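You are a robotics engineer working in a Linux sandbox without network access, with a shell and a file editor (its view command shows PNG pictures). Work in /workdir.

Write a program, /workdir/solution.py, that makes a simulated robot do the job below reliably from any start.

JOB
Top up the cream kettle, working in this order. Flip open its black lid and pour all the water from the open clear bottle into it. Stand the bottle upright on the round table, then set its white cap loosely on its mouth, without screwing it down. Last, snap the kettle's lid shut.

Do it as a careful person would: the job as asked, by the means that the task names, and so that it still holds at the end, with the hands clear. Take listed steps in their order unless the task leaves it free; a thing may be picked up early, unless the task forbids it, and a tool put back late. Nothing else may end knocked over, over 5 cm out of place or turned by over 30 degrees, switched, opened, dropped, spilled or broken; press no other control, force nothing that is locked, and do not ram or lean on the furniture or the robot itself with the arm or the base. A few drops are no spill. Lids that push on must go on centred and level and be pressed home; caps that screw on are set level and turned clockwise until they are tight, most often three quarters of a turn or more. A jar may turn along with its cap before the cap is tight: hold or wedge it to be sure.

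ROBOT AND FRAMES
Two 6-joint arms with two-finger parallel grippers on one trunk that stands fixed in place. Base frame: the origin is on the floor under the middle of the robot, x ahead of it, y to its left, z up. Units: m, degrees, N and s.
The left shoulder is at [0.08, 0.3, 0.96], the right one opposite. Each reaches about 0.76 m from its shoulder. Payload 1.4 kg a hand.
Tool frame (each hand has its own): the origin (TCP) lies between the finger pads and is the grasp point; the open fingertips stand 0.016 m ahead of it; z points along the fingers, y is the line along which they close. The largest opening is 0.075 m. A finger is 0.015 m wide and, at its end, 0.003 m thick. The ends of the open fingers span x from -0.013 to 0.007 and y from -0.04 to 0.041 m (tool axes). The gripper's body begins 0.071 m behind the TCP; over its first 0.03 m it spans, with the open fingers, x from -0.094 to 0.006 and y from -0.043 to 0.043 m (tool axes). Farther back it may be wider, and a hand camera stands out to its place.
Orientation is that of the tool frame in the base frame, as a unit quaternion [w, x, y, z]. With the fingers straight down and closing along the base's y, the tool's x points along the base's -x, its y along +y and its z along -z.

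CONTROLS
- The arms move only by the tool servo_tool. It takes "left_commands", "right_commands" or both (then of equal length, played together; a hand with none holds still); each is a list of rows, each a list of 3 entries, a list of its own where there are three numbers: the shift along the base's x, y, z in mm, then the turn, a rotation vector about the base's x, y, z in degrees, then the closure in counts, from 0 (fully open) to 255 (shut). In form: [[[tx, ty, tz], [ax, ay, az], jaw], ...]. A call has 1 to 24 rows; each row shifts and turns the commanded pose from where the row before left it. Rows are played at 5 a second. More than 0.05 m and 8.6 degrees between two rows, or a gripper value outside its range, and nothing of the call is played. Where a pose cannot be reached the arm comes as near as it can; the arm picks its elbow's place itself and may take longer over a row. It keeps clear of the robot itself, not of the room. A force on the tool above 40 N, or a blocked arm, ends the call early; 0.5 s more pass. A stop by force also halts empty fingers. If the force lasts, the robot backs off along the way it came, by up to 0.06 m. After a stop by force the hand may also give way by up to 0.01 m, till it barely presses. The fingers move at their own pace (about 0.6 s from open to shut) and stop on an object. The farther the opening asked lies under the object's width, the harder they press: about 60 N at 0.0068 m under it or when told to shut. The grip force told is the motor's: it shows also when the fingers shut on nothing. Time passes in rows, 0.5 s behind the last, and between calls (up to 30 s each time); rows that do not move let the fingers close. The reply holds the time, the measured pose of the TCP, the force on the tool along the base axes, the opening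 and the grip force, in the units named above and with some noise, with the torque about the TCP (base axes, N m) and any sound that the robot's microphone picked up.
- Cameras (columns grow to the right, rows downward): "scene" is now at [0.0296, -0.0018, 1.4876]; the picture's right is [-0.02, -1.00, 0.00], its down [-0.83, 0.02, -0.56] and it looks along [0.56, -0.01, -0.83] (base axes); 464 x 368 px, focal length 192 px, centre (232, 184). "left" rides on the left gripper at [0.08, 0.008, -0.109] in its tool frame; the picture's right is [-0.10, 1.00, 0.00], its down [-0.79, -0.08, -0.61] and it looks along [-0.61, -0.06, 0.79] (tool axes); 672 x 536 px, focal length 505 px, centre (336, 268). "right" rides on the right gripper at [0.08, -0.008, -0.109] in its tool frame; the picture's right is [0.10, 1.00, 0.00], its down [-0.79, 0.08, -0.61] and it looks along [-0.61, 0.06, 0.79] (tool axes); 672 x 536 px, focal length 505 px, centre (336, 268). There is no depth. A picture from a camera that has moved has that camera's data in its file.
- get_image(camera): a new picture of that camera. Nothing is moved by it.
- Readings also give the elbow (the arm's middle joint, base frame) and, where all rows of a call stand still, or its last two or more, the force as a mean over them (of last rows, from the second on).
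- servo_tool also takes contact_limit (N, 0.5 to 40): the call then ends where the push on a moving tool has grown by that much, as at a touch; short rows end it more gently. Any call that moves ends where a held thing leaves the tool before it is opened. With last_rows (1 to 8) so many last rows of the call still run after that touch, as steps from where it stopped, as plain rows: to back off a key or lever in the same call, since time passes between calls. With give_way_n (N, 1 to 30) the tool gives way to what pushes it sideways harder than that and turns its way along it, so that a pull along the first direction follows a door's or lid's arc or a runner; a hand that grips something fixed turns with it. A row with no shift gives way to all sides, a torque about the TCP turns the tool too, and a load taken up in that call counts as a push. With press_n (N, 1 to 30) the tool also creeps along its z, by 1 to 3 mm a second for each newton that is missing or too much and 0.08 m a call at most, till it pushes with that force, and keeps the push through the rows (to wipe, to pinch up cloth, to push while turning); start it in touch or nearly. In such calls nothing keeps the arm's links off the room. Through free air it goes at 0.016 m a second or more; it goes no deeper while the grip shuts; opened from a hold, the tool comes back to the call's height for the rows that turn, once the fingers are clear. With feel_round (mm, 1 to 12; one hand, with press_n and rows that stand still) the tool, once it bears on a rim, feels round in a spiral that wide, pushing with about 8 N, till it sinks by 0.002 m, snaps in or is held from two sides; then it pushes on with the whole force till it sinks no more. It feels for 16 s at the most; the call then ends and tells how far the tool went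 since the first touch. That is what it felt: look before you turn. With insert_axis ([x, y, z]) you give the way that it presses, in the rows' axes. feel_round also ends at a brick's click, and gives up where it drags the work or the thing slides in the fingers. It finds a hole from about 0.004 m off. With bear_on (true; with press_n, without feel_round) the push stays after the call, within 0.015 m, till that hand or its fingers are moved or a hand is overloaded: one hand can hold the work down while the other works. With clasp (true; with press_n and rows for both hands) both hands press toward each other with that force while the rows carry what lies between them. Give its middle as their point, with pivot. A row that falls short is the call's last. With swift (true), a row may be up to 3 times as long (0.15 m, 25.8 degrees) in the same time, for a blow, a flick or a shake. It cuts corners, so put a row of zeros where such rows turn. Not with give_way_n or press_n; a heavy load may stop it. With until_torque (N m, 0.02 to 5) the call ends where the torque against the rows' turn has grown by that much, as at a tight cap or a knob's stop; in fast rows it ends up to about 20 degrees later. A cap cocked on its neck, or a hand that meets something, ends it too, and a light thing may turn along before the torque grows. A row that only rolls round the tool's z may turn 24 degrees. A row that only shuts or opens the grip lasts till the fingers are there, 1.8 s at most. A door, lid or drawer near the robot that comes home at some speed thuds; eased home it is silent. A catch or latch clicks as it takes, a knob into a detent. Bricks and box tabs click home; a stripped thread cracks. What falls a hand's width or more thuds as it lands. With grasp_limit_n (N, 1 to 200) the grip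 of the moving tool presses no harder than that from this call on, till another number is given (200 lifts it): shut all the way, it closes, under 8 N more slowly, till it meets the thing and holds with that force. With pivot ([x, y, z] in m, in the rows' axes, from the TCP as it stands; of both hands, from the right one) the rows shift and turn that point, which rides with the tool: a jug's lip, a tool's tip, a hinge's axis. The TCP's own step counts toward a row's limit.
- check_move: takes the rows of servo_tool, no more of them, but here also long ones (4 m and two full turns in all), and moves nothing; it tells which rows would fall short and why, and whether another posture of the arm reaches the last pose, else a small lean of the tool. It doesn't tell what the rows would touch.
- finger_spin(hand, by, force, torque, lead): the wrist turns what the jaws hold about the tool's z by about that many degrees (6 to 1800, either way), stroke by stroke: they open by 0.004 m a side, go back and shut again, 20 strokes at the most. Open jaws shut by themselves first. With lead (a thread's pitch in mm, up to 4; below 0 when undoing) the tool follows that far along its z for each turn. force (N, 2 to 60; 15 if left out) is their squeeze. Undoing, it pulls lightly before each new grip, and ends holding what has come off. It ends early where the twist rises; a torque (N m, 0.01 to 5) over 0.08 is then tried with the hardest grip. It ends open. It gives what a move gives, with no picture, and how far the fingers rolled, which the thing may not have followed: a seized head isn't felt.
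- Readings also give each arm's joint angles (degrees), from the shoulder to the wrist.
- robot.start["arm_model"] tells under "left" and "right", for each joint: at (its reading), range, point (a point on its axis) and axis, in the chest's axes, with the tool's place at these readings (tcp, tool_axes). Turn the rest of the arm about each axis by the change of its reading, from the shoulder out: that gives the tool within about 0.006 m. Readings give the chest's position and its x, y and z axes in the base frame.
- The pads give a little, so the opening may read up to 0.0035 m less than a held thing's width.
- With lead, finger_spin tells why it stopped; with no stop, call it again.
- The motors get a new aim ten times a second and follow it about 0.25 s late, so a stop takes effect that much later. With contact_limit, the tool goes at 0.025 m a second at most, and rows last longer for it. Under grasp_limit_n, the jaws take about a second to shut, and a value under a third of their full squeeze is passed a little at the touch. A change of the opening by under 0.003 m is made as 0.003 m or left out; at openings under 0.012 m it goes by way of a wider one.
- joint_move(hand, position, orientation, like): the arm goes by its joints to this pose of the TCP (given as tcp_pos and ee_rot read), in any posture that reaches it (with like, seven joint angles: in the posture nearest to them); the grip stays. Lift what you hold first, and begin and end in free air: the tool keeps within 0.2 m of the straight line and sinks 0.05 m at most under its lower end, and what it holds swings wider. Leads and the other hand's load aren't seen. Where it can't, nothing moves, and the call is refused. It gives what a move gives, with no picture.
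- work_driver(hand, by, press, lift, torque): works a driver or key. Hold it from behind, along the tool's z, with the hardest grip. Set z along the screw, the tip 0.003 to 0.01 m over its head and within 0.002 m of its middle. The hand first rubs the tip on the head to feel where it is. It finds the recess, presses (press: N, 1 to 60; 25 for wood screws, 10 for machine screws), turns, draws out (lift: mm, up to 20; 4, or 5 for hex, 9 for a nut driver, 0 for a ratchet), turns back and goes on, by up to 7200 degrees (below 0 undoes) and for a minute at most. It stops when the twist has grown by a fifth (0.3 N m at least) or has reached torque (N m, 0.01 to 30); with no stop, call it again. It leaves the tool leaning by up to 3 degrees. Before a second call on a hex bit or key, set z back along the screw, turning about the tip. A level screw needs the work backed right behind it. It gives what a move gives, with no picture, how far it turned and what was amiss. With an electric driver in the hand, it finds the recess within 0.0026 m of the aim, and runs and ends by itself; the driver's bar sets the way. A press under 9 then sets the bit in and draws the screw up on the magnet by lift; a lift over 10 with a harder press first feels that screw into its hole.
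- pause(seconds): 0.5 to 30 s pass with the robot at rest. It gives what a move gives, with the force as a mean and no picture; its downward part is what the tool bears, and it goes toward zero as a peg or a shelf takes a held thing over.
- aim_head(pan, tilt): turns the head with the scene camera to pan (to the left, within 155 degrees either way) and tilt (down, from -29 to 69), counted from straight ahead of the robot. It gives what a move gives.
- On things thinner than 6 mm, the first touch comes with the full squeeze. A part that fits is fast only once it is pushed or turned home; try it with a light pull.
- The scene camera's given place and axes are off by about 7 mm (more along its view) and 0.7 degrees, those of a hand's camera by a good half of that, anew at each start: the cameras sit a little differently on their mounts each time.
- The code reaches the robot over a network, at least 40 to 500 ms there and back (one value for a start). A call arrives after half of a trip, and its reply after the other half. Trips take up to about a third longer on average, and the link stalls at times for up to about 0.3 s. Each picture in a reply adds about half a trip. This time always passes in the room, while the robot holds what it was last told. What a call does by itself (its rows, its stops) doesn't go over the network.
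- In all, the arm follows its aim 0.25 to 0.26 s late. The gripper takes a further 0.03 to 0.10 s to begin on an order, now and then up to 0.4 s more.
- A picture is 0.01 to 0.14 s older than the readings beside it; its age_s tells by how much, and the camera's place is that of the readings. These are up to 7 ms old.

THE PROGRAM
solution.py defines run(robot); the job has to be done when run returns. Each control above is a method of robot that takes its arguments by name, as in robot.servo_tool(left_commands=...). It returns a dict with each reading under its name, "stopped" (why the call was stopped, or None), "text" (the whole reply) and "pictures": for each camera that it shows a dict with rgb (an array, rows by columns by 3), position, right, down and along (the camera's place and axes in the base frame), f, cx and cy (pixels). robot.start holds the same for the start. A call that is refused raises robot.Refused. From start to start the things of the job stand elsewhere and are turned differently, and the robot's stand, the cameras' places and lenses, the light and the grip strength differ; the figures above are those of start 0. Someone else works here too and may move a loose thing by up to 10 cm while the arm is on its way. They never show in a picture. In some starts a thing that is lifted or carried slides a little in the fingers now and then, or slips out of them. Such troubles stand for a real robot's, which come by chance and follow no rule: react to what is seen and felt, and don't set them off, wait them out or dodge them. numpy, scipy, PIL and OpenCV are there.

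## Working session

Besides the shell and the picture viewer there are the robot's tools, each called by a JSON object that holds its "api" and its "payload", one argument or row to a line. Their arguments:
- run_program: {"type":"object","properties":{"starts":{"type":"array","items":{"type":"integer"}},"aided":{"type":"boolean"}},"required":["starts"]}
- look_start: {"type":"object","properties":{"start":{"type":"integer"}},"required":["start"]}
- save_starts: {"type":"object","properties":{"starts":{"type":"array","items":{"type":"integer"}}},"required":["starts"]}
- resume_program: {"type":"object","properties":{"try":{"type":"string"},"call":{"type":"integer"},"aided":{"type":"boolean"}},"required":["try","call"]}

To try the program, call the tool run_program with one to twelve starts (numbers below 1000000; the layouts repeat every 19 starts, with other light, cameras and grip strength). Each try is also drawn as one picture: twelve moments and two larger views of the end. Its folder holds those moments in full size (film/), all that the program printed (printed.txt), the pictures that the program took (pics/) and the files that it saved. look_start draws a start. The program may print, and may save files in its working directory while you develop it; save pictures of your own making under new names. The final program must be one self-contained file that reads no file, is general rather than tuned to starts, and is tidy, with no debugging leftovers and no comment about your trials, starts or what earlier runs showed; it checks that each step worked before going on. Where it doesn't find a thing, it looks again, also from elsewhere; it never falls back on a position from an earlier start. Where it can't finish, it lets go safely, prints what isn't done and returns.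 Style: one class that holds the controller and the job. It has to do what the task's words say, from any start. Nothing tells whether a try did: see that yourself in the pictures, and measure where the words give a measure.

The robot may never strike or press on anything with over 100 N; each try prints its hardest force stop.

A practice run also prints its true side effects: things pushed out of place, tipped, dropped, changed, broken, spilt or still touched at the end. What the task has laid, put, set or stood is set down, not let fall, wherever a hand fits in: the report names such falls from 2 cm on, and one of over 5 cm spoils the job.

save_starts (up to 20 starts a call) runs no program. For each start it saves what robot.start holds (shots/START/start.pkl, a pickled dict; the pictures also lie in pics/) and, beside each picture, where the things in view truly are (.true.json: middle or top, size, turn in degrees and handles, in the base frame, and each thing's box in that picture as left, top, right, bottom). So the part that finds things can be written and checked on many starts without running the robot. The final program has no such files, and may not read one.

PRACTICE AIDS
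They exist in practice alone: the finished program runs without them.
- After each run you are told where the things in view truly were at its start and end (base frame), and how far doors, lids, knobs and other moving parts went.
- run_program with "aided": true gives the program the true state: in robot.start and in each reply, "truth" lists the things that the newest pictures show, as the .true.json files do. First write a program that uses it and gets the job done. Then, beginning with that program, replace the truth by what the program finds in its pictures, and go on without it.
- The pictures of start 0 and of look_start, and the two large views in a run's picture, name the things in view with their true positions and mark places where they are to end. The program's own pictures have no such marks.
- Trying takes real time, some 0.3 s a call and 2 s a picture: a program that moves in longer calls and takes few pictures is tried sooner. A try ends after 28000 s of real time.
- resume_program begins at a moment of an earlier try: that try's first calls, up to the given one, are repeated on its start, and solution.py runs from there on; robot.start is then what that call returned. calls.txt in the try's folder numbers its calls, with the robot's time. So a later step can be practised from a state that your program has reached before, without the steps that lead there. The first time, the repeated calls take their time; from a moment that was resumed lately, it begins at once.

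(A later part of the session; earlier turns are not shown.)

```bash
cd /workdir; cat src/a_geom.py
```

```text
"""Top up a kettle from a bottle, cap the bottle and shut the kettle's lid.

The things are found by matching their outlines with the edges in the pictures. One Kalman
filter holds their poses together with the errors of the arms and cameras, so every picture
also calibrates the arm that took it. Moves are planned for reach and clearance in that model.
Units: m, and degrees wherever an angle is named.
"""
from itertools import product
from types import SimpleNamespace

import cv2
import numpy as np
from numpy.linalg import inv, norm
from scipy.spatial.transform import Rotation

X, Y, Z = np.eye(3)


# ---------------------------------------------------------------- frames (4 x 4, also in stacks)

def frame(position=(0, 0, 0), axes=np.eye(3)):
    position, axes = np.asarray(position, float), np.asarray(axes, float)
    pose = np.zeros(np.broadcast_shapes(position.shape[:-1], axes.shape[:-2]) + (4, 4))
    pose[..., :3, :3], pose[..., :3, 3], pose[..., 3, 3] = axes, position, 1
    return pose


def turn(axis, degrees):
    angle = np.radians(degrees)[..., None, None]
    cross = np.cross(np.eye(3), axis)
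    return frame(axes=np.eye(3) + np.sin(angle) * cross + (1 - np.cos(angle)) * (cross @ cross))


def twist(vector):
    """The frame of a shift and a rotation vector (radians)."""
    return frame(vector[:3], cv2.Rodrigues(np.array(vector[3:], float))[0])


def untwist(pose):
    return np.concatenate([pose[..., :3, 3], Rotation.from_matrix(pose[..., :3, :3]).as_rotvec()], -1)


def apply(pose, points):
    points = np.asarray(points, float)
    if points.ndim == 1:
        return pose[..., :3, :3] @ points + pose[..., :3, 3]
    return points @ np.swapaxes(pose[..., :3, :3], -1, -2) + pose[..., None, :3, 3]


def unit(vectors):
    return vectors / np.maximum(norm(vectors, axis=-1, keepdims=True), 1e-12)


def bearing(vector):
    return np.degrees(np.arctan2(vector[..., 1], vector[..., 0]))


def lean(pose):
    """The angle between a frame's z axis and the vertical."""
    return np.degrees(np.arccos(np.clip(pose[..., 2, 2], -1, 1)))


def apart(a, b):
    """The distance and the angle between two poses."""
    cosine = ((a[..., :3, :3] * b[..., :3, :3]).sum((-1, -2)) - 1) / 2
    return norm(a[..., :3, 3] - b[..., :3, 3], axis=-1), np.degrees(np.arccos(np.clip(cosine, -1, 1)))


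def between(a, b, step=0.01, degrees=3.0):
    """Evenly spaced poses from a to b, without a."""
    distance, angle = apart(a, b)
    count = int(max(distance / step, angle / degrees)) + 1
    share = np.arange(1, count + 1)[:, None] / count
    spin = Rotation.from_matrix(b[:3, :3] @ a[:3, :3].T).as_rotvec()
    return frame(a[:3, 3] + share * (b[:3, 3] - a[:3, 3]),
                 Rotation.from_rotvec(share * spin).as_matrix() @ a[:3, :3])


def grid(*values):
    """All combinations of the values, one array for each."""
    return np.array(list(product(*values)), float).T


# ---------------------------------------------------------------- the arms
# Joints here: pan (to the left), shoulder, elbow, wrist pitch, wrist yaw (to the left), roll.

SIDE = {"left": 1.0, "right": -1.0}
OTHER = {"left": "right", "right": "left"}
UPPER_ARM, FOREARM, WRIST = 0.264, np.array([0.245, 0, 0.06]), 0.074
WRIST_TO_TCP = np.array([0.044, 0, 0.1664])
LEVEL_TOOL = frame(axes=[[0, 0, 1], [0, 1, 0], [-1, 0, 0]])
LOWEST, HIGHEST = np.array([[-140, -88, 2, -88, -88, -118], [140, 118, 175, 88, 88, 118]], float)
COMPLIANCE = np.array([0.6, 0.65, 1.3, 4.0, 4.0, 6.0])  # degrees that a joint gives per N m
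PARKED = {hand: np.array([15 * side, -5, 85, 70, 0, 0]) for hand, side in SIDE.items()}
OPENING = 0.075
STAND = (0.155, 0.45, 0.895)


def arm_base(hand):
    return np.array([0.06, 0.3 * SIDE[hand], 0.96])


def tool_pose(position, yaw, pitch, roll=0.0):
    """The tool pointing along yaw, dipped by pitch, with its camera underneath at no roll."""
    return frame(position) @ turn(Z, yaw) @ turn(Y, pitch) @ turn(X, roll) @ LEVEL_TOOL


def arm_chain(hand, q):
    """The frames of shoulder, elbow, wrist pitch joint, wrist centre and tool."""
    q = np.asarray(q, float)
    shoulder = frame(arm_base(hand)) @ turn(Z, q[..., 0]) @ frame(0.02 * X) @ turn(Y, q[..., 1])
    elbow = shoulder @ frame(UPPER_ARM * Z) @ turn(Y, q[..., 2] - 90)
    pitch = elbow @ frame(FOREARM) @ turn(Y, q[..., 3])
    wrist = pitch @ frame(WRIST * X)
    tool = wrist @ turn(Z, q[..., 4]) @ turn(X, q[..., 5]) @ LEVEL_TOOL @ frame(WRIST_TO_TCP)
    return shoulder, elbow, pitch, wrist, tool


def forward(hand, q):
    return arm_chain(hand, q)[-1]


def levers(hand, q):
    """The torque that one newton of weight at the TCP puts on each joint."""
    heights = forward(hand, q[..., None, :] + 0.01 * np.eye(7, 6, -1))[..., 2, 3]
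    return (heights[..., :1] - heights[..., 1:]) / np.radians(0.01)


def inverse(hand, pose):
    """The joint angles of a tool pose and the room left to the limits (degrees, or mm of reach)."""
    wrist = apply(pose, -WRIST_TO_TCP) - arm_base(hand)
    pan = bearing(wrist)
    axes = turn(Z, -pan) @ pose
    pitch = np.arctan2(-axes[..., 2, 2], axes[..., 0, 2])
    up = np.sin(pitch)[..., None] * axes[..., 0, :2] + np.cos(pitch)[..., None] * axes[..., 2, :2]
    out = np.hypot(wrist[..., 0], wrist[..., 1]) - 0.02 - WRIST * np.cos(pitch)
    high = wrist[..., 2] + WRIST * np.sin(pitch)
    span, fore = np.hypot(out, high), norm(FOREARM)
    bend = np.arccos(np.clip((span ** 2 - UPPER_ARM ** 2 - fore ** 2) / (2 * UPPER_ARM * fore), -1, 1))
    shoulder = np.arctan2(out, high) - np.arctan2(fore * np.sin(bend), UPPER_ARM + fore * np.cos(bend))
    elbow = bend + np.arctan2(FOREARM[2], FOREARM[0])
    q = np.degrees(np.stack([np.radians(pan), shoulder, elbow,
                             (pitch - shoulder - elbow + 1.5 * np.pi) % (2 * np.pi) - np.pi,
                             np.arcsin(np.clip(axes[..., 1, 2], -1, 1)),
                             np.arctan2(up[..., 1], -up[..., 0])], -1))
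    return q, np.minimum(np.minimum(q - LOWEST, HIGHEST - q).min(-1), 1000 * (UPPER_ARM + fore - span))


def hand_balls(opening, fingertips=True):
    """Balls (x, y, z, radius) in the tool frame that fill the gripper and its camera."""
    finger = [(0.000, 0.006, -0.014, 0.006), (-0.013, 0.005, -0.014, 0.006), (-0.025, 0.005, -0.014, 0.005),
              (-0.003, 0.010, -0.031, 0.009), (-0.022, 0.010, -0.031, 0.009), (-0.040, 0.008, -0.031, 0.008),
              (-0.008, 0.016, -0.054, 0.015), (-0.036, 0.016, -0.054, 0.015), (-0.060, 0.016, -0.056, 0.015),
              (-0.082, 0.016, -0.062, 0.013)]
    if fingertips:
        finger += [(0.002, 0.002, 0.013, 0.003), (-0.004, 0.002, 0.013, 0.003),
                   (0.002, 0.003, 0.000, 0.004), (-0.013, 0.003, 0.000, 0.004)]
    balls = [(x, side * (opening / 2 + y), z, r) for x, y, z, r in finger for side in (1, -1)]
    balls += [(x, y, -0.085, 0.016) for x in (-0.078, -0.055, -0.032, -0.009) for y in (-0.04, -0.014, 0.014, 0.04)]
    balls += [(-0.044, 0, z, 0.034) for z in (-0.11, -0.14, -0.17)]
    balls += [(0.01, 0, -0.12, 0.01), (0.035, 0, -0.12, 0.012), (0.06, 0, -0.12, 0.014), (0.088, 0, -0.12, 0.026)]
    return np.array(balls)


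def arm_balls(hand, q, in_hand):
    """The centres and radii of the balls that fill an arm, given those in its tool frame."""
    shoulder, elbow, pitch, wrist, tool = arm_chain(hand, q)
    parts = [(shoulder, [(0, 0, z, 0.05) for z in (0.07, 0.14, 0.2, 0.264)]),
             (elbow, [(x, 0, 0.06, 0.04) for x in (0.06, 0.12, 0.18, 0.245)]),
             (wrist, [(-0.04, 0, 0.03, 0.03), (0, 0, 0.068, 0.042)]), (tool, in_hand)]
    return (np.concatenate([apply(link, np.array(balls)[:, :3]) for link, balls in parts], -2),
            np.concatenate([np.array(balls)[:, 3] for _, balls in parts]))


def gaps_between(balls, others):
    """How near each of a stack of sets of balls comes to another set."""
    (centres, radii), gap = balls, np.full(balls[0].shape[:-2], 0.08)
    low, high = centres.reshape(-1, 3).min(0), centres.reshape(-1, 3).max(0)
    for centre, radius in zip(*others):
        if norm(centre - np.clip(centre, low, high)) < radius + 0.12:
            gap = np.minimum(gap, (norm(centres - centre, axis=-1) - radii).min(-1) - radius)
    return gap


# ---------------------------------------------------------------- the things
# Each frame lies under the thing's axis at its foot. The kettle's x points to its handle, and
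# the lid has the kettle's frame while it is shut. Profiles are rows of (radius, height).

def arc(centre, radius, first, last, count):
    angle = np.radians(np.linspace(first, last, count))
    return centre + radius * np.stack([np.cos(angle), np.sin(angle)], 1)


TABLE_TOP, TABLE_RADIUS, WALL = 0.72, 0.2985, 0.31
KETTLE_WALL = np.array([(0.078, 0.0164), (0.0749, 0.06), (0.0697, 0.105), (0.0647, 0.15), (0.0598, 0.19)])
KETTLE_FOOT, KETTLE_RIM, KETTLE_MOUTH = 0.0754, 0.196, 0.055
HANDLE = np.insert(np.vstack([(0.06, 0.1771), arc((0.0936, 0.1514), 0.029, 90, 0, 4), (0.1226, 0.134),
                              (0.1226, 0.087), arc((0.0936, 0.0694), 0.029, 0, -90, 4), (0.075, 0.0357)]), 1, 0, 1)
HANDLE_RADIUS = 0.0114
GAUGE = np.array([(r * np.cos(np.radians(a)), r * np.sin(np.radians(a)), z) for a, r, z in
                  ((-112, 0.0772, 0.0424), (-112, 0.0664, 0.1444), (-92.5, 0.0664, 0.1444), (-92.5, 0.0772, 0.0424))])
SWITCH, SPOUT = np.array([0.047, -0.096, 0.022]), np.array([-0.062, 0, 0.18])
LID_DOME = np.vstack([arc((0.054, 0.1977), 0.0049, -15, 72, 40),
                      [(0.0555 * r, 0.2024 + 0.0056 * (1 - r * r)) for r in np.linspace(0.97, 0.05, 29)]])
LID_RADIUS, LID_BRIM, LID_PLUG, LID_CUT, LID_OPEN = 0.059, 0.1963, 0.1922, -0.039, 82.0
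HINGE, KNOB = np.array([0.0615, 0, 0.199]), np.array([-0.013, 0, 0.2216])
KNOB_HEAD = arc((0.0067, KNOB[2]), 0.0049, -85, 85, 18)
BOTTLE = np.array([(0.0308, 0.006), (0.0308, 0.1498), (0.0238, 0.1602), (0.0238, 0.175)])
BOTTLE_RADIUS, (MOUTH_RADIUS, BOTTLE_HEIGHT) = BOTTLE[0, 0], BOTTLE[-1]
CAP_RADIUS, CAP_SKIRT, CAP_SEAT = 0.0268, 0.0143, BOTTLE_HEIGHT - 0.009
WIDTH = {"bottle": 2 * BOTTLE_RADIUS, "cap": 2 * CAP_RADIUS}
CAP_PINCH = np.array([0.002, 0, 0.0168])  # the point of the fingers that meets the cap's foot
BOTTLE_GRASPS = (2, 0.125), (8, 0.111), (15, 0.095)  # the tool's pitch and its height on the bottle
NOZZLE = np.array([(0.0083, CAP_SKIRT), (0.0017, 0.05)])
FINGER = np.array([(0.0055, 0.022, -0.0465), (0.0053, 0.0075, -0.0113), (0.0053, 0.0026, 0.016),
                   (0.0048, 0, 0.0154), (-0.0057, 0, 0.0154), (-0.0188, 0, 0.0006), (-0.0568, 0.003, -0.038)])
# Pouring: the bottle's tilt, and how far its lip is short of the kettle's axis and above the rim.
POUR = np.array([(0, 0.105, 0.085), (35, 0.045, 0.075), (50, 0.028, 0.067), (85, 0.018, 0.04), (103, 0.014, 0.04),
                 (120, 0.01, 0.04)])
EXTENT = {"kettle": ((0.02, 0, 0.1), 0.13), "lid": ((0, 0, 0.205), 0.06),
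          "bottle": ((0, 0, 0.09), 0.095), "cap": ((0, 0, 0.02), 0.035)}


def lid_turn(degrees):
    return frame(HINGE) @ turn(Y, degrees) @ frame(-HINGE)


def distance_to(name, points):
    """How far points in a thing's frame lie outside it."""
    x, y, z = np.moveaxis(points, -1, 0)
    radius = np.hypot(x, y)

    def outside(side, low, high):
        end = np.maximum(low - z, z - high)
        return np.where((side > 0) & (end > 0), np.hypot(side, end), np.maximum(side, end))

    def lathed(profile, low):
        return outside(radius - np.interp(z, profile[:, 1], profile[:, 0]), low, profile[-1, 1])

    if name == "table":
        return outside(radius - TABLE_RADIUS, -0.03, 0)
    if name == "kettle":
        dx, dz = np.abs(x - 0.06) - 0.0336, np.abs(z - 0.1104) - 0.041
        loop = np.hypot(np.maximum(dx, 0), np.maximum(dz, 0)) + np.minimum(np.maximum(dx, dz), 0) - 0.029
        body = np.vstack([(KETTLE_FOOT - 0.001, 0), KETTLE_WALL, (LID_RADIUS - 0.001, KETTLE_RIM)])
        return np.minimum.reduce([lathed(body, 0), np.maximum(np.hypot(loop, y) - HANDLE_RADIUS, 0.05 - x),
                                  outside(np.hypot(x - SPOUT[0], y) - 0.021, 0.165, KETTLE_RIM),
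                                  outside(np.hypot(x - SWITCH[0], y - SWITCH[1]) - 0.02, 0.017, 0.027)])
    if name == "lid":
        plate = outside(radius - LID_RADIUS + 0.001, LID_BRIM, np.interp(radius, *LID_DOME[:10:-1].T))
        plug = outside(radius - KETTLE_MOUTH + 0.003, LID_PLUG, LID_BRIM + 0.002)
        return np.maximum(np.minimum(plate, plug), LID_CUT - x)
    if name == "knob":
        return outside(np.hypot(x - KNOB[0], y) - 0.012, LID_BRIM, KNOB[2] + 0.005)
    if name == "bottle":
        return lathed(BOTTLE, 0)
    return np.minimum(outside(radius - CAP_RADIUS, 0, CAP_SKIRT), lathed(NOZZLE, 0))


def carried(name, pose):
    """Balls that fill a thing that is carried at this pose."""
    if name == "bottle":
        balls = [(0, 0, z, BOTTLE_RADIUS) for z in np.linspace(0.031, 0.14, 7)]
        rings = (0.026, 0.005), (0.019, BOTTLE_HEIGHT - 0.005)
    else:
        balls, rings = [(0, 0, 0.025, 0.008), (0, 0, 0.044, 0.006)], [(0.022, 0.005)]
    balls = np.array(balls + [(x, y, z, 0.005) for r, z in rings for x, y in arc(0, r, 0, 324, 10)])
    return np.c_[apply(pose, balls[:, :3]), balls[:, 3]]


# Outlines as seen from an eye: points, outward normals across the line of sight, and validity.

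def along(corners, count):
    """Points and directions along a line through the corners, the same number on each stretch."""
    at = (np.arange(count) + 0.5) / count * (len(corners) - 1)
    stretch = np.diff(corners, axis=0)[at.astype(int)]
    return corners[at.astype(int)] + stretch * (at % 1)[:, None], unit(stretch)


def silhouette(profile, eye, count=None, centre=np.zeros(3)):
    points, tangents = along(profile, count) if count else (profile, unit(np.gradient(profile, axis=0)))
    (r, z), (down, out), eye = points.T, tangents.T, eye - centre
    cosine = (r + down * (eye[2] - z) / np.maximum(out, 1e-6)) / max(np.hypot(*eye[:2]), 1e-6)
    angle = np.arctan2(eye[1], eye[0]) + np.arccos(np.clip(cosine, -1, 1)) * [[1], [-1]]
    radial = np.stack([np.cos(angle), np.sin(angle), 0 * angle], -1)
    return ((radial * r[:, None] + z[:, None] * Z + centre).reshape(-1, 3),
            (radial * out[:, None] - down[:, None] * Z).reshape(-1, 3), np.tile(np.abs(cosine) < 1, 2))


def crease(points, tangents, outward, eye):
    normals = unit(np.cross(tangents, points - eye))
    return points, normals * np.where((normals * outward).sum(-1) < 0, -1, 1)[:, None], np.ones(len(points), bool)


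def ring(radius, height, eye, out, up, count):
    radial = np.insert(arc(0, 1, 0, 360, count + 1)[1:], 2, 0, 1)
    return crease(radius * radial + height * Z, np.cross(Z, radial), out * radial + up * Z, eye)


def tube(path, radius, eye, count):
    axis, tangents = along(path, count)
    sight = axis - eye - tangents * ((axis - eye) * tangents).sum(1)[:, None]
    sine = np.minimum(radius / norm(sight, axis=1, keepdims=True), 1)
    side = np.cross(tangents, unit(sight)) * np.sqrt(1 - sine ** 2)
    normals = np.vstack([side - unit(sight) * sine, -side - unit(sight) * sine])
    return np.vstack([axis, axis]) + radius * normals, normals, np.ones(2 * count, bool)


def only(outline, test):
    return outline[0], outline[1], outline[2] & test(outline[0])


def outlines(name, eye, opened):
    """A thing's outlines, each with a flag that tells whether its inner side is the darker one."""
    def facing(points):
        return (unit(points * [1, 1, 0]) * unit(eye - points)).sum(1) > 0.2

    def off_spout(points):
        return (points[:, 0] > -0.035) | (points[:, 2] < 0.14)

    if name == "table":
        return [(ring(TABLE_RADIUS, 0, eye, 1, 0, 240), False)]
    if name == "kettle":
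        sides = [along(GAUGE[[i - 1, i]], 12 if i % 2 else 3) for i in range(4)]
        points, tangents = (np.vstack(part) for part in zip(*sides))
        return [(ring(KETTLE_FOOT, 0, eye, 1, -1, 72), True),
                (only(ring(KETTLE_WALL[0, 0] + 0.0005, KETTLE_WALL[0, 1], eye, 0, 1, 72), facing), True),
                (only(silhouette(KETTLE_WALL, eye, 28), off_spout), False),
                (tube(HANDLE, HANDLE_RADIUS, eye, 33), True),
                (only(crease(points, tangents, points - GAUGE.mean(0), eye), facing), True)]
    if name == "lid":
        cut = np.array([(LID_CUT + 1e-4, y, LID_BRIM + 0.004) for y in np.linspace(-0.04, 0.04, 14)])
        rims = [silhouette(LID_DOME, eye), ring(LID_RADIUS, LID_BRIM, eye, 1, -1, 64), crease(cut, Y, -X, eye)]
        rims += [ring(KETTLE_MOUTH - 0.003, LID_PLUG, eye, 1, -1, 64)] * opened
        points, normals, valid = (np.concatenate(part) for part in zip(*rims))
        valid &= points[:, 0] > LID_CUT
        outermost = (normals @ points[valid].T).max(1) - (normals * points).sum(1) < 0.001
        return [((points, normals, valid & outermost), not opened and eye[2] > 0.35),
                (silhouette(KNOB_HEAD, eye, centre=KNOB * X), False)]
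    if name == "bottle":
        return [(silhouette(BOTTLE[:2], eye, 28), False), (silhouette(BOTTLE[1:], eye, 8), False),
                (ring(MOUTH_RADIUS, BOTTLE_HEIGHT, eye, 1, 1, 40), False),
                (only(ring(0.0265, 0, eye, 1, -1, 32), lambda p: ((eye - p) * (unit(p) - Z)).sum(1) > 0), False)]
    if name == "cap":
        return [(ring(CAP_RADIUS, CAP_SKIRT, eye, 1, 1, 40), False), (ring(CAP_RADIUS, 0, eye, 1, -1, 40), False),
                (silhouette(np.array([(CAP_RADIUS, 0), (CAP_RADIUS, CAP_SKIRT)]), eye, 4), False),
                (silhouette(NOZZLE, eye, 8), False)]
    fingers = []
    for side in (1, -1):
        stretches = [along((FINGER[i:i + 2] + OPENING / 2 * Y) * [1, side, 1], count)
                     for i, count in enumerate((14, 10, 3, 4, 8, 12))]
        points, tangents = (np.vstack(part) for part in zip(*stretches))
        fingers.append((crease(points, tangents, side * np.cross(points - eye, tangents), eye), True))
    return fingers


# ---------------------------------------------------------------- pictures

def read_picture(camera, picture):
    lab = cv2.cvtColor(np.asarray(picture["rgb"], np.float32) / 255, cv2.COLOR_RGB2Lab)
    lab[..., 0] *= np.clip(75 / np.percentile(lab[..., 0], 85), 0.9, 1.8)
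    lab[..., 1:] = cv2.GaussianBlur(lab[..., 1:], (0, 0), 1.0)
    lab = cv2.GaussianBlur(lab, (0, 0), 0.6)
    gx, gy = (cv2.Sobel(lab, cv2.CV_32F, *order, scale=1 / 8) for order in ((1, 0), (0, 1)))
    direction = np.dstack([(gx * gx - gy * gy).sum(-1), 2 * (gx * gy).sum(-1)])
    slope = np.dstack([gx[..., 0], gy[..., 0]])
    edges = np.dstack([direction / ((gx * gx + gy * gy).sum(-1, keepdims=True) + 1),
                       1.2 * slope / np.sqrt((slope * slope).sum(-1, keepdims=True) + 16)])
    white = np.median(lab[lab[..., 0] > np.percentile(lab[..., 0], 75)], axis=0)
    tinted = np.clip(np.maximum(norm(lab[..., 1:] - white[1:], axis=-1) / 4 - 1, 3.5 - 7 * lab[..., 0] / white[0]), 0, 1)
    left, _, right = np.linalg.svd(np.array([picture["right"], picture["down"], picture["along"]], float).T)
    return SimpleNamespace(camera=camera, lab=lab, edges=edges, tinted=tinted.astype(np.float32),
                           pose=frame(picture["position"], left @ right),
                           f=picture["f"], centre=np.array([picture["cx"], picture["cy"]]) - 0.5,
                           free=np.ones(lab.shape[:2], bool), grain=0.4 if camera == "scene" else 1.0)


def project(view, points):
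    return points[..., :2] / np.maximum(points[..., 2:], 1e-3) * view.f + view.centre


def sample(image, pixels, border=cv2.BORDER_CONSTANT):
    return np.concatenate([cv2.remap(image, pixels[i:i + 30000].astype(np.float32), None, cv2.INTER_LINEAR,
                                     borderMode=border) for i in range(0, len(pixels), 30000)])


def edge_field(view, blur, masked=True):
    edges = view.edges * view.free[..., None] if masked else view.edges
    return cv2.GaussianBlur(edges, (0, 0), blur) if blur else edges


def agreement(field, pixels, normals, dark):
    """How well the picture's edges run along outline points: near 1 on an edge, near 0 by chance."""
    found, (nx, ny) = sample(field, pixels), np.moveaxis(normals, -1, 0)
    return np.where(dark, found[..., 2] * nx + found[..., 3] * ny,
                    found[..., 0] * (nx * nx - ny * ny) + found[..., 1] * 2 * nx * ny)


def nearest_edges(view, marks, reach):
    """The offset along each mark's normal to the likeliest edge, and that edge's strength."""
    step = 0.5 if reach < 4 else 1.0
    steps = np.arange(-np.ceil(reach) - 1, np.ceil(reach) + 1.01, step)
    across = marks.pixels[:, None] + marks.normals[:, None] * steps[:, None]
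    tangents = (marks.normals[:, ::-1] * [1, -1])[:, None] * view.grain
    profile = sum(sample(view.lab, across + k * tangents, cv2.BORDER_REPLICATE) for k in (-1.5, 0, 1.5)) / 3
    slope = np.gradient(profile, step, axis=1)
    size = np.where(marks.dark[:, None], np.maximum(slope[..., 0], 0) / 2, np.sqrt((slope ** 2 * [1, 2, 2]).sum(-1)))
    before, here, after = size[:, :-2], size[:, 1:-1], size[:, 2:]
    strength = here / (here + 1.5) * ((here >= before) & (here > after))
    offset = steps[1:-1] + step * np.clip((before - after) / np.minimum(2 * (before + after) - 4 * here, -1e-6), -1, 1)
    best = np.arange(len(size)), (strength * np.exp(-0.5 * (steps[1:-1] / reach) ** 2)).argmax(1)
    return offset[best], strength[best]
```

```bash
cd /workdir; cat src/b_est.py
```

```text
class Failure(Exception):
    """A step of the job that cannot be done."""


BLOCKS = ["scene", "table", "kettle", "lid", "bottle", "cap"] + [
    hand + part for hand in SIDE for part in ("_joints", "_slack", "_mount")]
SLOT = {name: slice(6 * i, 6 * i + 6) for i, name in enumerate(BLOCKS)}
SIZE = 6 * len(BLOCKS)
SLACK = (2.0, 2.0, 2.0, 0.3, 0.3, 0.3)
FAINT = ("table", "bottle", "cap")
FOUND = {"table": 0.4, "kettle": 0.52, "bottle": 0.5, "cap": 0.42}


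def variances(spread):
    """The covariance of a pose with these standard deviations in mm and degrees."""
    return np.diag(np.r_[np.array(spread[:3]) / 1000, np.radians(spread[3:])] ** 2)


def parts(name):
    return [name, "lid"] if name == "kettle" else [name] if name else []


def best(plans, trouble):
    if not plans:
        raise Failure(trouble)
    return max(plans, key=lambda plan: plan.merit)


class KettleJob:
    def __init__(self, robot):
        self.robot = robot
        self.note(robot.start)
        self.command = dict(self.read)
        self.jaw = {hand: 0 for hand in SIDE}
        self.load = {hand: 0.0 for hand in SIDE}
        self.trim = {hand: np.zeros(6) for hand in SIDE}
        self.holder = {"bottle": None, "cap": None}
        self.known, self.view, self.heard, self.attempt = [], None, "", 0
        self.mean = {name: np.zeros(6) if name.endswith("_joints") else np.eye(4) for name in BLOCKS}
        self.cov = np.zeros((SIZE, SIZE))
        self.doubt("scene", (4, 4, 7, 0.5, 0.5, 0.5))
        self.given = {"scene": read_picture("scene", robot.start["pictures"]["scene"]).pose}
        for hand in SIDE:
            self.given[hand] = inv(self.read[hand]) @ read_picture(hand, robot.start["pictures"][hand]).pose
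            self.doubt(hand + "_slack", SLACK)
            self.doubt(hand + "_mount", (2.5, 2.5, 5, 0.25, 0.25, 0.25))
            self.cov[SLOT[hand + "_joints"], SLOT[hand + "_joints"]] = np.diag(
                np.radians([0.9, 1.4, 1.7, 2.8, 2.2, 3.8]) ** 2)

    # ------------------------------------------------------------ the model of the scene

    def note(self, reply):
        self.state = reply
        self.read = {hand: frame(reply[hand + "_tcp_pos"],
                                 Rotation.from_quat(np.roll(reply[hand + "_ee_rot"], -1)).as_matrix()) for hand in SIDE}

    def joints(self, hand):
        pan, shoulder, _, elbow, pitch, yaw, roll = self.state[hand + "_joint angles"]
        return np.array([-SIDE[hand] * pan, shoulder, elbow, pitch, SIDE[hand] * (yaw - 90), -SIDE[hand] * roll])

    def true_joints(self, hand):
        return self.joints(hand) + np.degrees(self.mean[hand + "_joints"])

    def shifted(self, change):
        return {name: value + change[SLOT[name]] if name.endswith("_joints") else value @ twist(change[SLOT[name]])
                for name, value in self.mean.items()}

    def frames(self, change=None):
        """The estimated poses of the tools, cameras and things, after a change of the estimate."""
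        mean = self.mean if change is None else self.shifted(change)
        poses = {"scene_camera": self.given["scene"] @ mean["scene"], "table": mean["table"], "kettle": mean["kettle"]}
        poses["lid"] = poses["knob"] = mean["kettle"] @ frame(HINGE) @ mean["lid"] @ frame(-HINGE)
        for hand in SIDE:
            read, true = forward(hand, self.joints(hand) + np.degrees([np.zeros(6), mean[hand + "_joints"]]))
            poses[hand] = true @ inv(read) @ self.read[hand] @ mean[hand + "_slack"]
            poses[hand + "_camera"] = poses[hand] @ self.given[hand] @ mean[hand + "_mount"]
        for name, holder in self.holder.items():
            poses[name] = poses[holder] @ mean[name] if holder else mean[name]
        return poses

    def pose(self, name):
        return self.frames()[name]

    def lid_angle(self):
        return np.degrees(untwist(self.mean["lid"])[4])

    def doubt(self, name, spread, pivot=(0, 0, 0)):
        """Add doubt about a pose, with its turns taken about a point of its frame."""
        lever = np.eye(6)
        lever[:3, 3:] = np.cross(np.eye(3), pivot)
        self.cov[SLOT[name], SLOT[name]] += lever @ variances(spread) @ lever.T

    def put(self, name, pose, spread):
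        """Start a thing's estimate afresh."""
        self.mean[name] = pose
        self.cov[SLOT[name], :] = self.cov[:, SLOT[name]] = 0
        self.doubt(name, spread)
        if name not in self.known:
            self.known.append(name)

    def stand(self, name, pose, spread):
        """Start afresh with a thing that stands upright on the table."""
        upright = frame([*pose[:2, 3], TABLE_TOP]) @ turn(Z, bearing(pose[:2, 0]) * (name == "kettle"))
        self.put(name, upright, (spread, spread, 0, 0, 0, spread if name == "kettle" else 0))

    def set_lid(self, angle, spread=0):
        self.put("lid", turn(Y, angle), (0, 0, 0, 0, spread, 0))

    def loosen(self, hand, kept):
        """Keep only a share of what is known about the arm's play, which changes as it moves."""
        slot = SLOT[hand + "_slack"]
        self.mean[hand + "_slack"] = twist(kept * untwist(self.mean[hand + "_slack"]))
        self.cov[slot, :] *= kept
        self.cov[:, slot] *= kept
        self.cov[slot, slot] += (1 - kept ** 2) * variances(SLACK)

    # ------------------------------------------------------------ matching the model with a picture

    def cover(self, view):
        """Mark the pixels that the robot itself fills."""
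        poses, covered = self.frames(), np.zeros(view.free.shape, np.uint8)
        to_camera = inv(poses[view.camera + "_camera"])
        if view.camera == "scene":
            for hand in SIDE:
                centres, radii = arm_balls(hand, self.true_joints(hand), hand_balls(self.state[hand + "_width"]))
                centres = apply(to_camera, centres)
                for pixel, size in zip(project(view, centres), view.f * radii / np.maximum(centres[:, 2], 0.05)):
                    cv2.circle(covered, tuple(np.clip(pixel, -9999, 9999).astype(int).tolist()), int(size + 2), 1, -1)
        else:
            half = self.state[view.camera + "_width"] / 2
            finger = np.vstack([FINGER, [(0.006, 0.03, -0.055), (0.006, 0.03, -0.07), (0.006, 0, -0.07)]])
            body = grid((-0.09, 0.006), (-0.06, 0.06), (-0.064, -0.09)).T
            for corners in (finger + half * Y, (finger + half * Y) * [1, -1, 1], body):
                pixels = project(view, apply(to_camera @ poses[view.camera], corners))
                cv2.fillConvexPoly(covered, cv2.convexHull(pixels.astype(np.int32)), 1)
            covered = cv2.dilate(covered, np.ones((13, 13), np.uint8))
        view.free = covered == 0

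    def hidden(self, view, poses, points, owners, blockers):
        """Which points the things, or the arm opposite the camera, hide from it; the bottle shows its own far side."""
        eye, hidden = poses[view.camera + "_camera"][:3, 3], np.zeros(len(points), bool)
        length, sight = norm(eye - points, axis=1), unit(eye - points)
        for name in blockers:
            middle, size = EXTENT[name]
            nearest = ((apply(poses[name], middle) - points) * sight).sum(1)
            first, last = np.clip(nearest - size, 0.002, length), np.clip(nearest + size, 0.002, length)
            steps = first[:, None] + (last - first)[:, None] * np.linspace(0, 1, 24) ** 1.3
            rays = apply(inv(poses[name]), points[:, None] + sight[:, None] * steps[..., None])
            hidden |= (distance_to(name, rays) < -0.0003).any(1) & (name != "bottle" or owners != name)
        if view.camera in SIDE:
            hand = OTHER[view.camera]
            centres, radii = arm_balls(hand, self.true_joints(hand), hand_balls(self.state[hand + "_width"]))
            offsets = centres - points[:, None]
            nearest = np.clip((offsets * sight[:, None]).sum(-1), 0, length[:, None])
            hidden |= (norm(offsets - nearest[..., None] * sight[:, None], axis=-1) < radii + 0.002).any(1)
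        return hidden

    def marks(self, view, poses, names, blockers=None, clipped=True):
        """The outline points of the named things that the camera should see."""
        if blockers is None:
            blockers = [name for name in self.known if name != "table"]
        camera, pieces = poses[view.camera + "_camera"], []
        for name in names:
            to_camera = inv(camera) @ poses[name]
            for (points, normals, valid), dark in outlines(name, inv(to_camera)[:3, 3], int(self.lid_angle() > 20)):
                seen = apply(to_camera, points)
                pixels = project(view, seen)
                valid = valid & (seen[:, 2] > 0.03)
                if clipped:
                    valid &= (pixels > 3).all(1) & (pixels < np.array(view.free.shape[::-1]) - 4).all(1)
                    if name not in SIDE:
                        valid[valid] = view.free[tuple(pixels[valid].astype(int).T[::-1])]
                kept = np.flatnonzero(valid)
                kept = kept[np.unique(pixels[kept] // (4 * view.grain) @ [1, 10000], return_index=True)[1]]
                pieces.append((np.full(len(kept), name), apply(poses[name], points[kept]),
                              normals[kept] @ poses[name][:3, :3].T, pixels[kept], np.full(len(kept), dark)))
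        owners, points, normals, pixels, dark = (np.concatenate(part) for part in zip(*pieces))
        shown = np.isin(owners, list(SIDE)) | ~self.hidden(view, poses, points + 0.001 * normals, owners, blockers)
        return SimpleNamespace(names=owners[shown], points=points[shown], across=normals[shown], pixels=pixels[shown],
                               normals=unit((normals[shown] @ camera[:3, :3])[:, :2]), dark=dark[shown])

    def sensitivities(self, view, names):
        """How each thing moves in the camera's frame (shift and turn) with each estimated value."""
        def seen(change):
            poses = self.frames(change)
            return inv(poses[view.camera + "_camera"]) @ np.array([poses[name] for name in names])

        rates, back = np.zeros((len(names), 6, SIZE)), inv(seen(None))
        for i in np.flatnonzero(np.diag(self.cov) > 0):
            rates[..., i] = untwist(seen(np.eye(SIZE)[i] * 1e-5) @ back) / 1e-5
        return dict(zip(names, rates))

    @staticmethod
    def pixel_rates(view, poses, marks, rates):
        points = apply(inv(poses[view.camera + "_camera"]), marks.points)
        rates = np.array([rates[name] for name in marks.names])
        motion = rates[:, :3] + np.cross(rates[:, 3:], points[..., None], axis=1)
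        return (motion[:, :2] - (points[:, :2] / points[:, 2:])[..., None] * motion[:, 2:]) * (
            view.f / points[:, 2, None, None])

    def rough_fit(self, view, names, rates):
        """The change of the estimate, drawn from its doubt, under which the outlines agree best."""
        poses = self.frames()
        marks = self.marks(view, poses, names)
        if len(marks.names) < 10:
            return np.zeros(SIZE)
        values, vectors = np.linalg.eigh(self.cov)
        root = vectors * np.sqrt(np.maximum(values, 0))
        moves = self.pixel_rates(view, poses, marks, rates) @ root
        _, sizes, modes = np.linalg.svd((moves * marks.normals[..., None]).sum(1), full_matrices=False)
        sizes = sizes / np.sqrt(len(moves)) / view.grain
        modes, sizes = modes[sizes > 0.4][:12], sizes[sizes > 0.4][:12]
        if not len(modes):
            return np.zeros(SIZE)
        moves, random = (moves @ modes.T).astype(np.float32), np.random.default_rng(0)
        tries = random.normal(size=(int(np.clip(300 * sizes[0], 500, 6000)), len(modes))) * 1.3
        tries[0] = 0
        for blur, keep in ((5, 60), (4, 40), (3, 30), (2.5, 20), (2, 10), (1.5, 1)):
            field = edge_field(view, blur * view.grain, masked=names[0] not in SIDE)
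            pixels = marks.pixels + np.einsum("pik,tk->tpi", moves, tries.astype(np.float32), optimize=True)
            score = agreement(field, pixels, marks.normals, marks.dark).mean(1) * blur - 0.004 * (tries ** 2).sum(1)
            best = tries[np.argsort(-score)[:keep]]
            tries = np.repeat(best, 900 // keep, 0)
            tries = np.vstack([best, tries + random.normal(size=tries.shape) * np.minimum(0.5 * blur / sizes, 0.6)])
        return root @ modes.T @ best[0]

    def fit(self, view, names, rough=True):
        """Fit the estimate to a picture, without keeping the result yet."""
        rates = self.sensitivities(view, names)
        change = self.rough_fit(view, names, rates) if rough else np.zeros(SIZE)
        information = np.zeros((SIZE, SIZE))
        for reach in np.array([7, 5, 4, 3, 3]) * (1 + view.grain) / 2:
            poses = self.frames(change)
            marks = self.marks(view, poses, names)
            if not len(marks.names):
                break
            offsets, strengths = nearest_edges(view, marks, reach)
            slopes = (self.pixel_rates(view, poses, marks, rates) * marks.normals[..., None]).sum(1)
            weights = strengths / (1 + (offsets / (0.35 * reach)) ** 2) ** 2
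            for name in names:
                own = marks.names == name
                weights[own] *= min(1, 40 / max(own.sum(), 1))
            information = slopes.T @ (slopes * weights[:, None])
            change = self.cov @ np.linalg.solve(np.eye(SIZE) + information @ self.cov,
                                                slopes.T @ (weights * (offsets + slopes @ change)))
        marks = self.marks(view, self.frames(change), names)
        counts = {name: int((marks.names == name).sum()) for name in names}
        scores = dict.fromkeys(names, 0.0)
        if len(marks.names):
            agree = agreement(edge_field(view, 0.7 * view.grain, False), marks.pixels[None], marks.normals, marks.dark)[0]
            scores = {name: agree[marks.names == name].sum() / max(counts[name], 1) for name in names}
        return SimpleNamespace(change=change, information=information, counts=counts, scores=scores,
                               support=sum((scores[name] - 0.35) * counts[name] for name in names))

    def keep(self, fitted):
        self.mean = self.shifted(fitted.change)
        cov = self.cov @ inv(np.eye(SIZE) + fitted.information @ self.cov)
        self.cov = (cov + cov.T) / 2

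    def blemish(self, view, name, places):
        """A cap is white, so colour or dark where it would be counts against a place."""
        if name != "cap":
            return np.zeros(len(places))
        top = np.insert(np.vstack([arc(0, 0.008, 0, 240, 3), arc(0, 0.02, 0, 315, 8)]), 2, CAP_SKIRT / 2, 1)
        pixels = project(view, apply(inv(self.pose(view.camera + "_camera")), places[:, None] + top))
        return 0.6 * sample(view.tinted * view.free, pixels).mean(1)

    def scan(self, view, name, around, radius):
        """The likeliest places for a thing that stands within the radius of a point."""
        poses, step = self.frames(), 0.004 if name in ("bottle", "cap") else 0.007
        camera = poses[view.camera + "_camera"]
        places = grid(*[np.arange(-radius, radius, step)] * 2, [0]).T
        places = places[norm(places, axis=1) < radius] + [*around[:2], TABLE_TOP]
        if name != "table":
            places = places[norm(places - poses["table"][:3, 3], axis=1) < TABLE_RADIUS - 0.03]
            axes = apply(inv(camera), places[:, None] + EXTENT[name][0][2] * np.array([[1], [2]]) * Z)
            places = places[((axes[..., 2] > 0.08) & (np.abs(project(view, axes) / view.centre - 1) < 1).all(-1)).any(1)]
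        if name in ("bottle", "cap"):
            others = [other for other in ("kettle", "bottle") if other != name and other in self.standing()]
            for other in others:
                places = places[distance_to(other, apply(inv(poses[other]), places + 0.01 * Z)) > 0.02]
            places = places[~self.hidden(view, poses, places + EXTENT[name][0][2] * Z, name, others)]
        if not len(places):
            return []
        stands = frame(places) @ turn(Z, bearing(camera[:3, 3] - places))
        typical = stands[norm(places - places.mean(0), axis=1).argmin()]
        names = parts(name)
        field, found = edge_field(view, max(0.4 * step * view.f / norm(typical[:3, 3] - camera[:3, 3]), 1.1)), []
        for yaw in range(0, 360, 15) if name == "kettle" else [0]:
            poses[name] = typical @ turn(Z, yaw)
            if name == "kettle":
                poses["lid"] = poses[name] @ lid_turn(self.lid_angle())
            marks = self.marks(view, poses, names, [n for n in names if n != "table"], False)
            some = slice(None, None, len(marks.dark) // 120 + 1)
            moved = (inv(camera) @ stands @ inv(typical)).astype(np.float32)
            normals = unit((marks.across[some] @ np.swapaxes(moved[:, :3, :3], 1, 2))[..., :2])
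            pixels = project(view, apply(moved, marks.points[some]))
            found.append((agreement(field, pixels, normals, marks.dark[some]).mean(1) - self.blemish(view, name, places),
                          np.full(len(places), yaw)))
        scores, yaws = (np.concatenate(part) for part in zip(*found))
        places, best = np.tile(np.arange(len(places)), len(found)), []
        while len(best) < (7 if name == "kettle" else 3) and scores.max() > 0:
            i = scores.argmax()
            best.append(stands[places[i]] @ turn(Z, yaws[i]))
            near = norm(stands[places, :3, 3] - best[-1][:3, 3], axis=1) < 0.025
            scores[near & (np.abs((yaws - yaws[i] + 180) % 360 - 180) < 40)] = 0
        return best

    def rate(self, view, name, rough):
        """Where a standing thing fits a picture best within its doubt, and how well."""
        names = parts(name)
        fitted = self.fit(view, names, rough)
        place = self.frames(fitted.change)[name]
        score = sum(fitted.scores[n] * fitted.counts[n] for n in names) / max(sum(fitted.counts.values()), 40)
        score -= self.blemish(view, name, place[None, :3, 3])[0]
        return SimpleNamespace(place=place, score=score, merit=fitted.support / 150 if name == "kettle" else score)

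    def rate_place(self, view, name, place, rough):
        """Rate a standing thing near another place, leaving the estimate as it is."""
        before = dict(self.mean), self.cov, self.known
        self.cov, self.known = np.zeros((SIZE, SIZE)), list(dict.fromkeys(self.known + parts(name)))
        self.stand(name, place, 6)
        rating = self.rate(view, name, rough)
        self.mean, self.cov, self.known = before
        return rating

    def search(self, view, name, around, radius, rough=False):
        """The best place for a standing thing."""
        return max([self.rate_place(view, name, place, rough) for place in self.scan(view, name, around, radius)],
                   key=lambda found: found.merit, default=SimpleNamespace(place=frame(around), score=0))

    def match(self, view, names):
        """Update the estimate from those of the named things that the picture bears out."""
        for _ in range(3):
            if not names:
                break
            fitted = self.fit(view, names)
            shown = [name for name in names if fitted.counts[name]]
            names = [name for name in shown if fitted.scores[name] > (0.35 if name in FAINT else 0.45)]
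            if names and sum(fitted.counts[name] for name in shown if name not in names) < 8:
                self.keep(fitted)
                return {name: fitted.scores[name] for name in names if fitted.counts[name] >= 12}
        return {}

    def picture(self, camera):
        view = read_picture(camera, self.robot.get_image(camera=camera)["pictures"][camera])
        if camera in SIDE:
            self.read[camera] = view.pose @ inv(self.given[camera])
        else:
            self.given[camera] = view.pose
        self.cover(view)
        return view

    def follow_up(self, view, name, radius):
        """Search round a standing thing's place, and start afresh if it has been moved or turned."""
        here = self.rate(view, name, rough=True)
        borne_out = here.score > FOUND[name]
        if borne_out and name != "kettle":
            return False
        found = self.search(view, name, here.place[:3, 3], radius, rough=not borne_out)
        distance, angle = apart(here.place, found.place)
        if found.score < FOUND[name] or found.merit < here.merit + 0.08 or borne_out and distance < 0.01 and angle < 8:
            return False
        self.stand(name, found.place, 8)
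        return True

    def follow_slide(self, view):
        """Find how far the held bottle has slid along its axis."""
        hold, options = self.mean["bottle"], []
        for slide in np.arange(0, BOTTLE_HEIGHT - inv(hold)[2, 3], 0.022):
            self.mean["bottle"] = hold @ frame(-slide * Z)
            fitted = self.fit(view, ["bottle"])
            options.append((fitted.support - 5 * (slide > 0) - 99 * (slide > 0 and fitted.scores["bottle"] < 0.55), slide))
        self.mean["bottle"] = hold @ frame(-max(options, default=(0, 0))[1] * Z)

    def look(self, camera, target=None, radius=0.13):
        """Take a picture and update the estimate; gives the scores of the things that it shows."""
        view = self.view = self.picture(camera)
        seen = self.match(view, [name for name in self.known if name not in parts(target)])
        for name in self.standing():
            if name != target and name not in seen and len(self.marks(view, self.frames(), [name]).names) > 25 \
                    and camera != "scene" and self.follow_up(view, name, 0.13):
                seen.update(self.match(view, parts(name)))
        if target in self.standing():
            self.follow_up(view, target, radius)
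        elif target == "bottle" and self.holder[target] != camera:
            self.follow_slide(view)
        return {**seen, **self.match(view, parts(target))}

    def standing(self):
        return [name for name in self.known if name in FOUND and name != "table" and not self.holder.get(name)]
```

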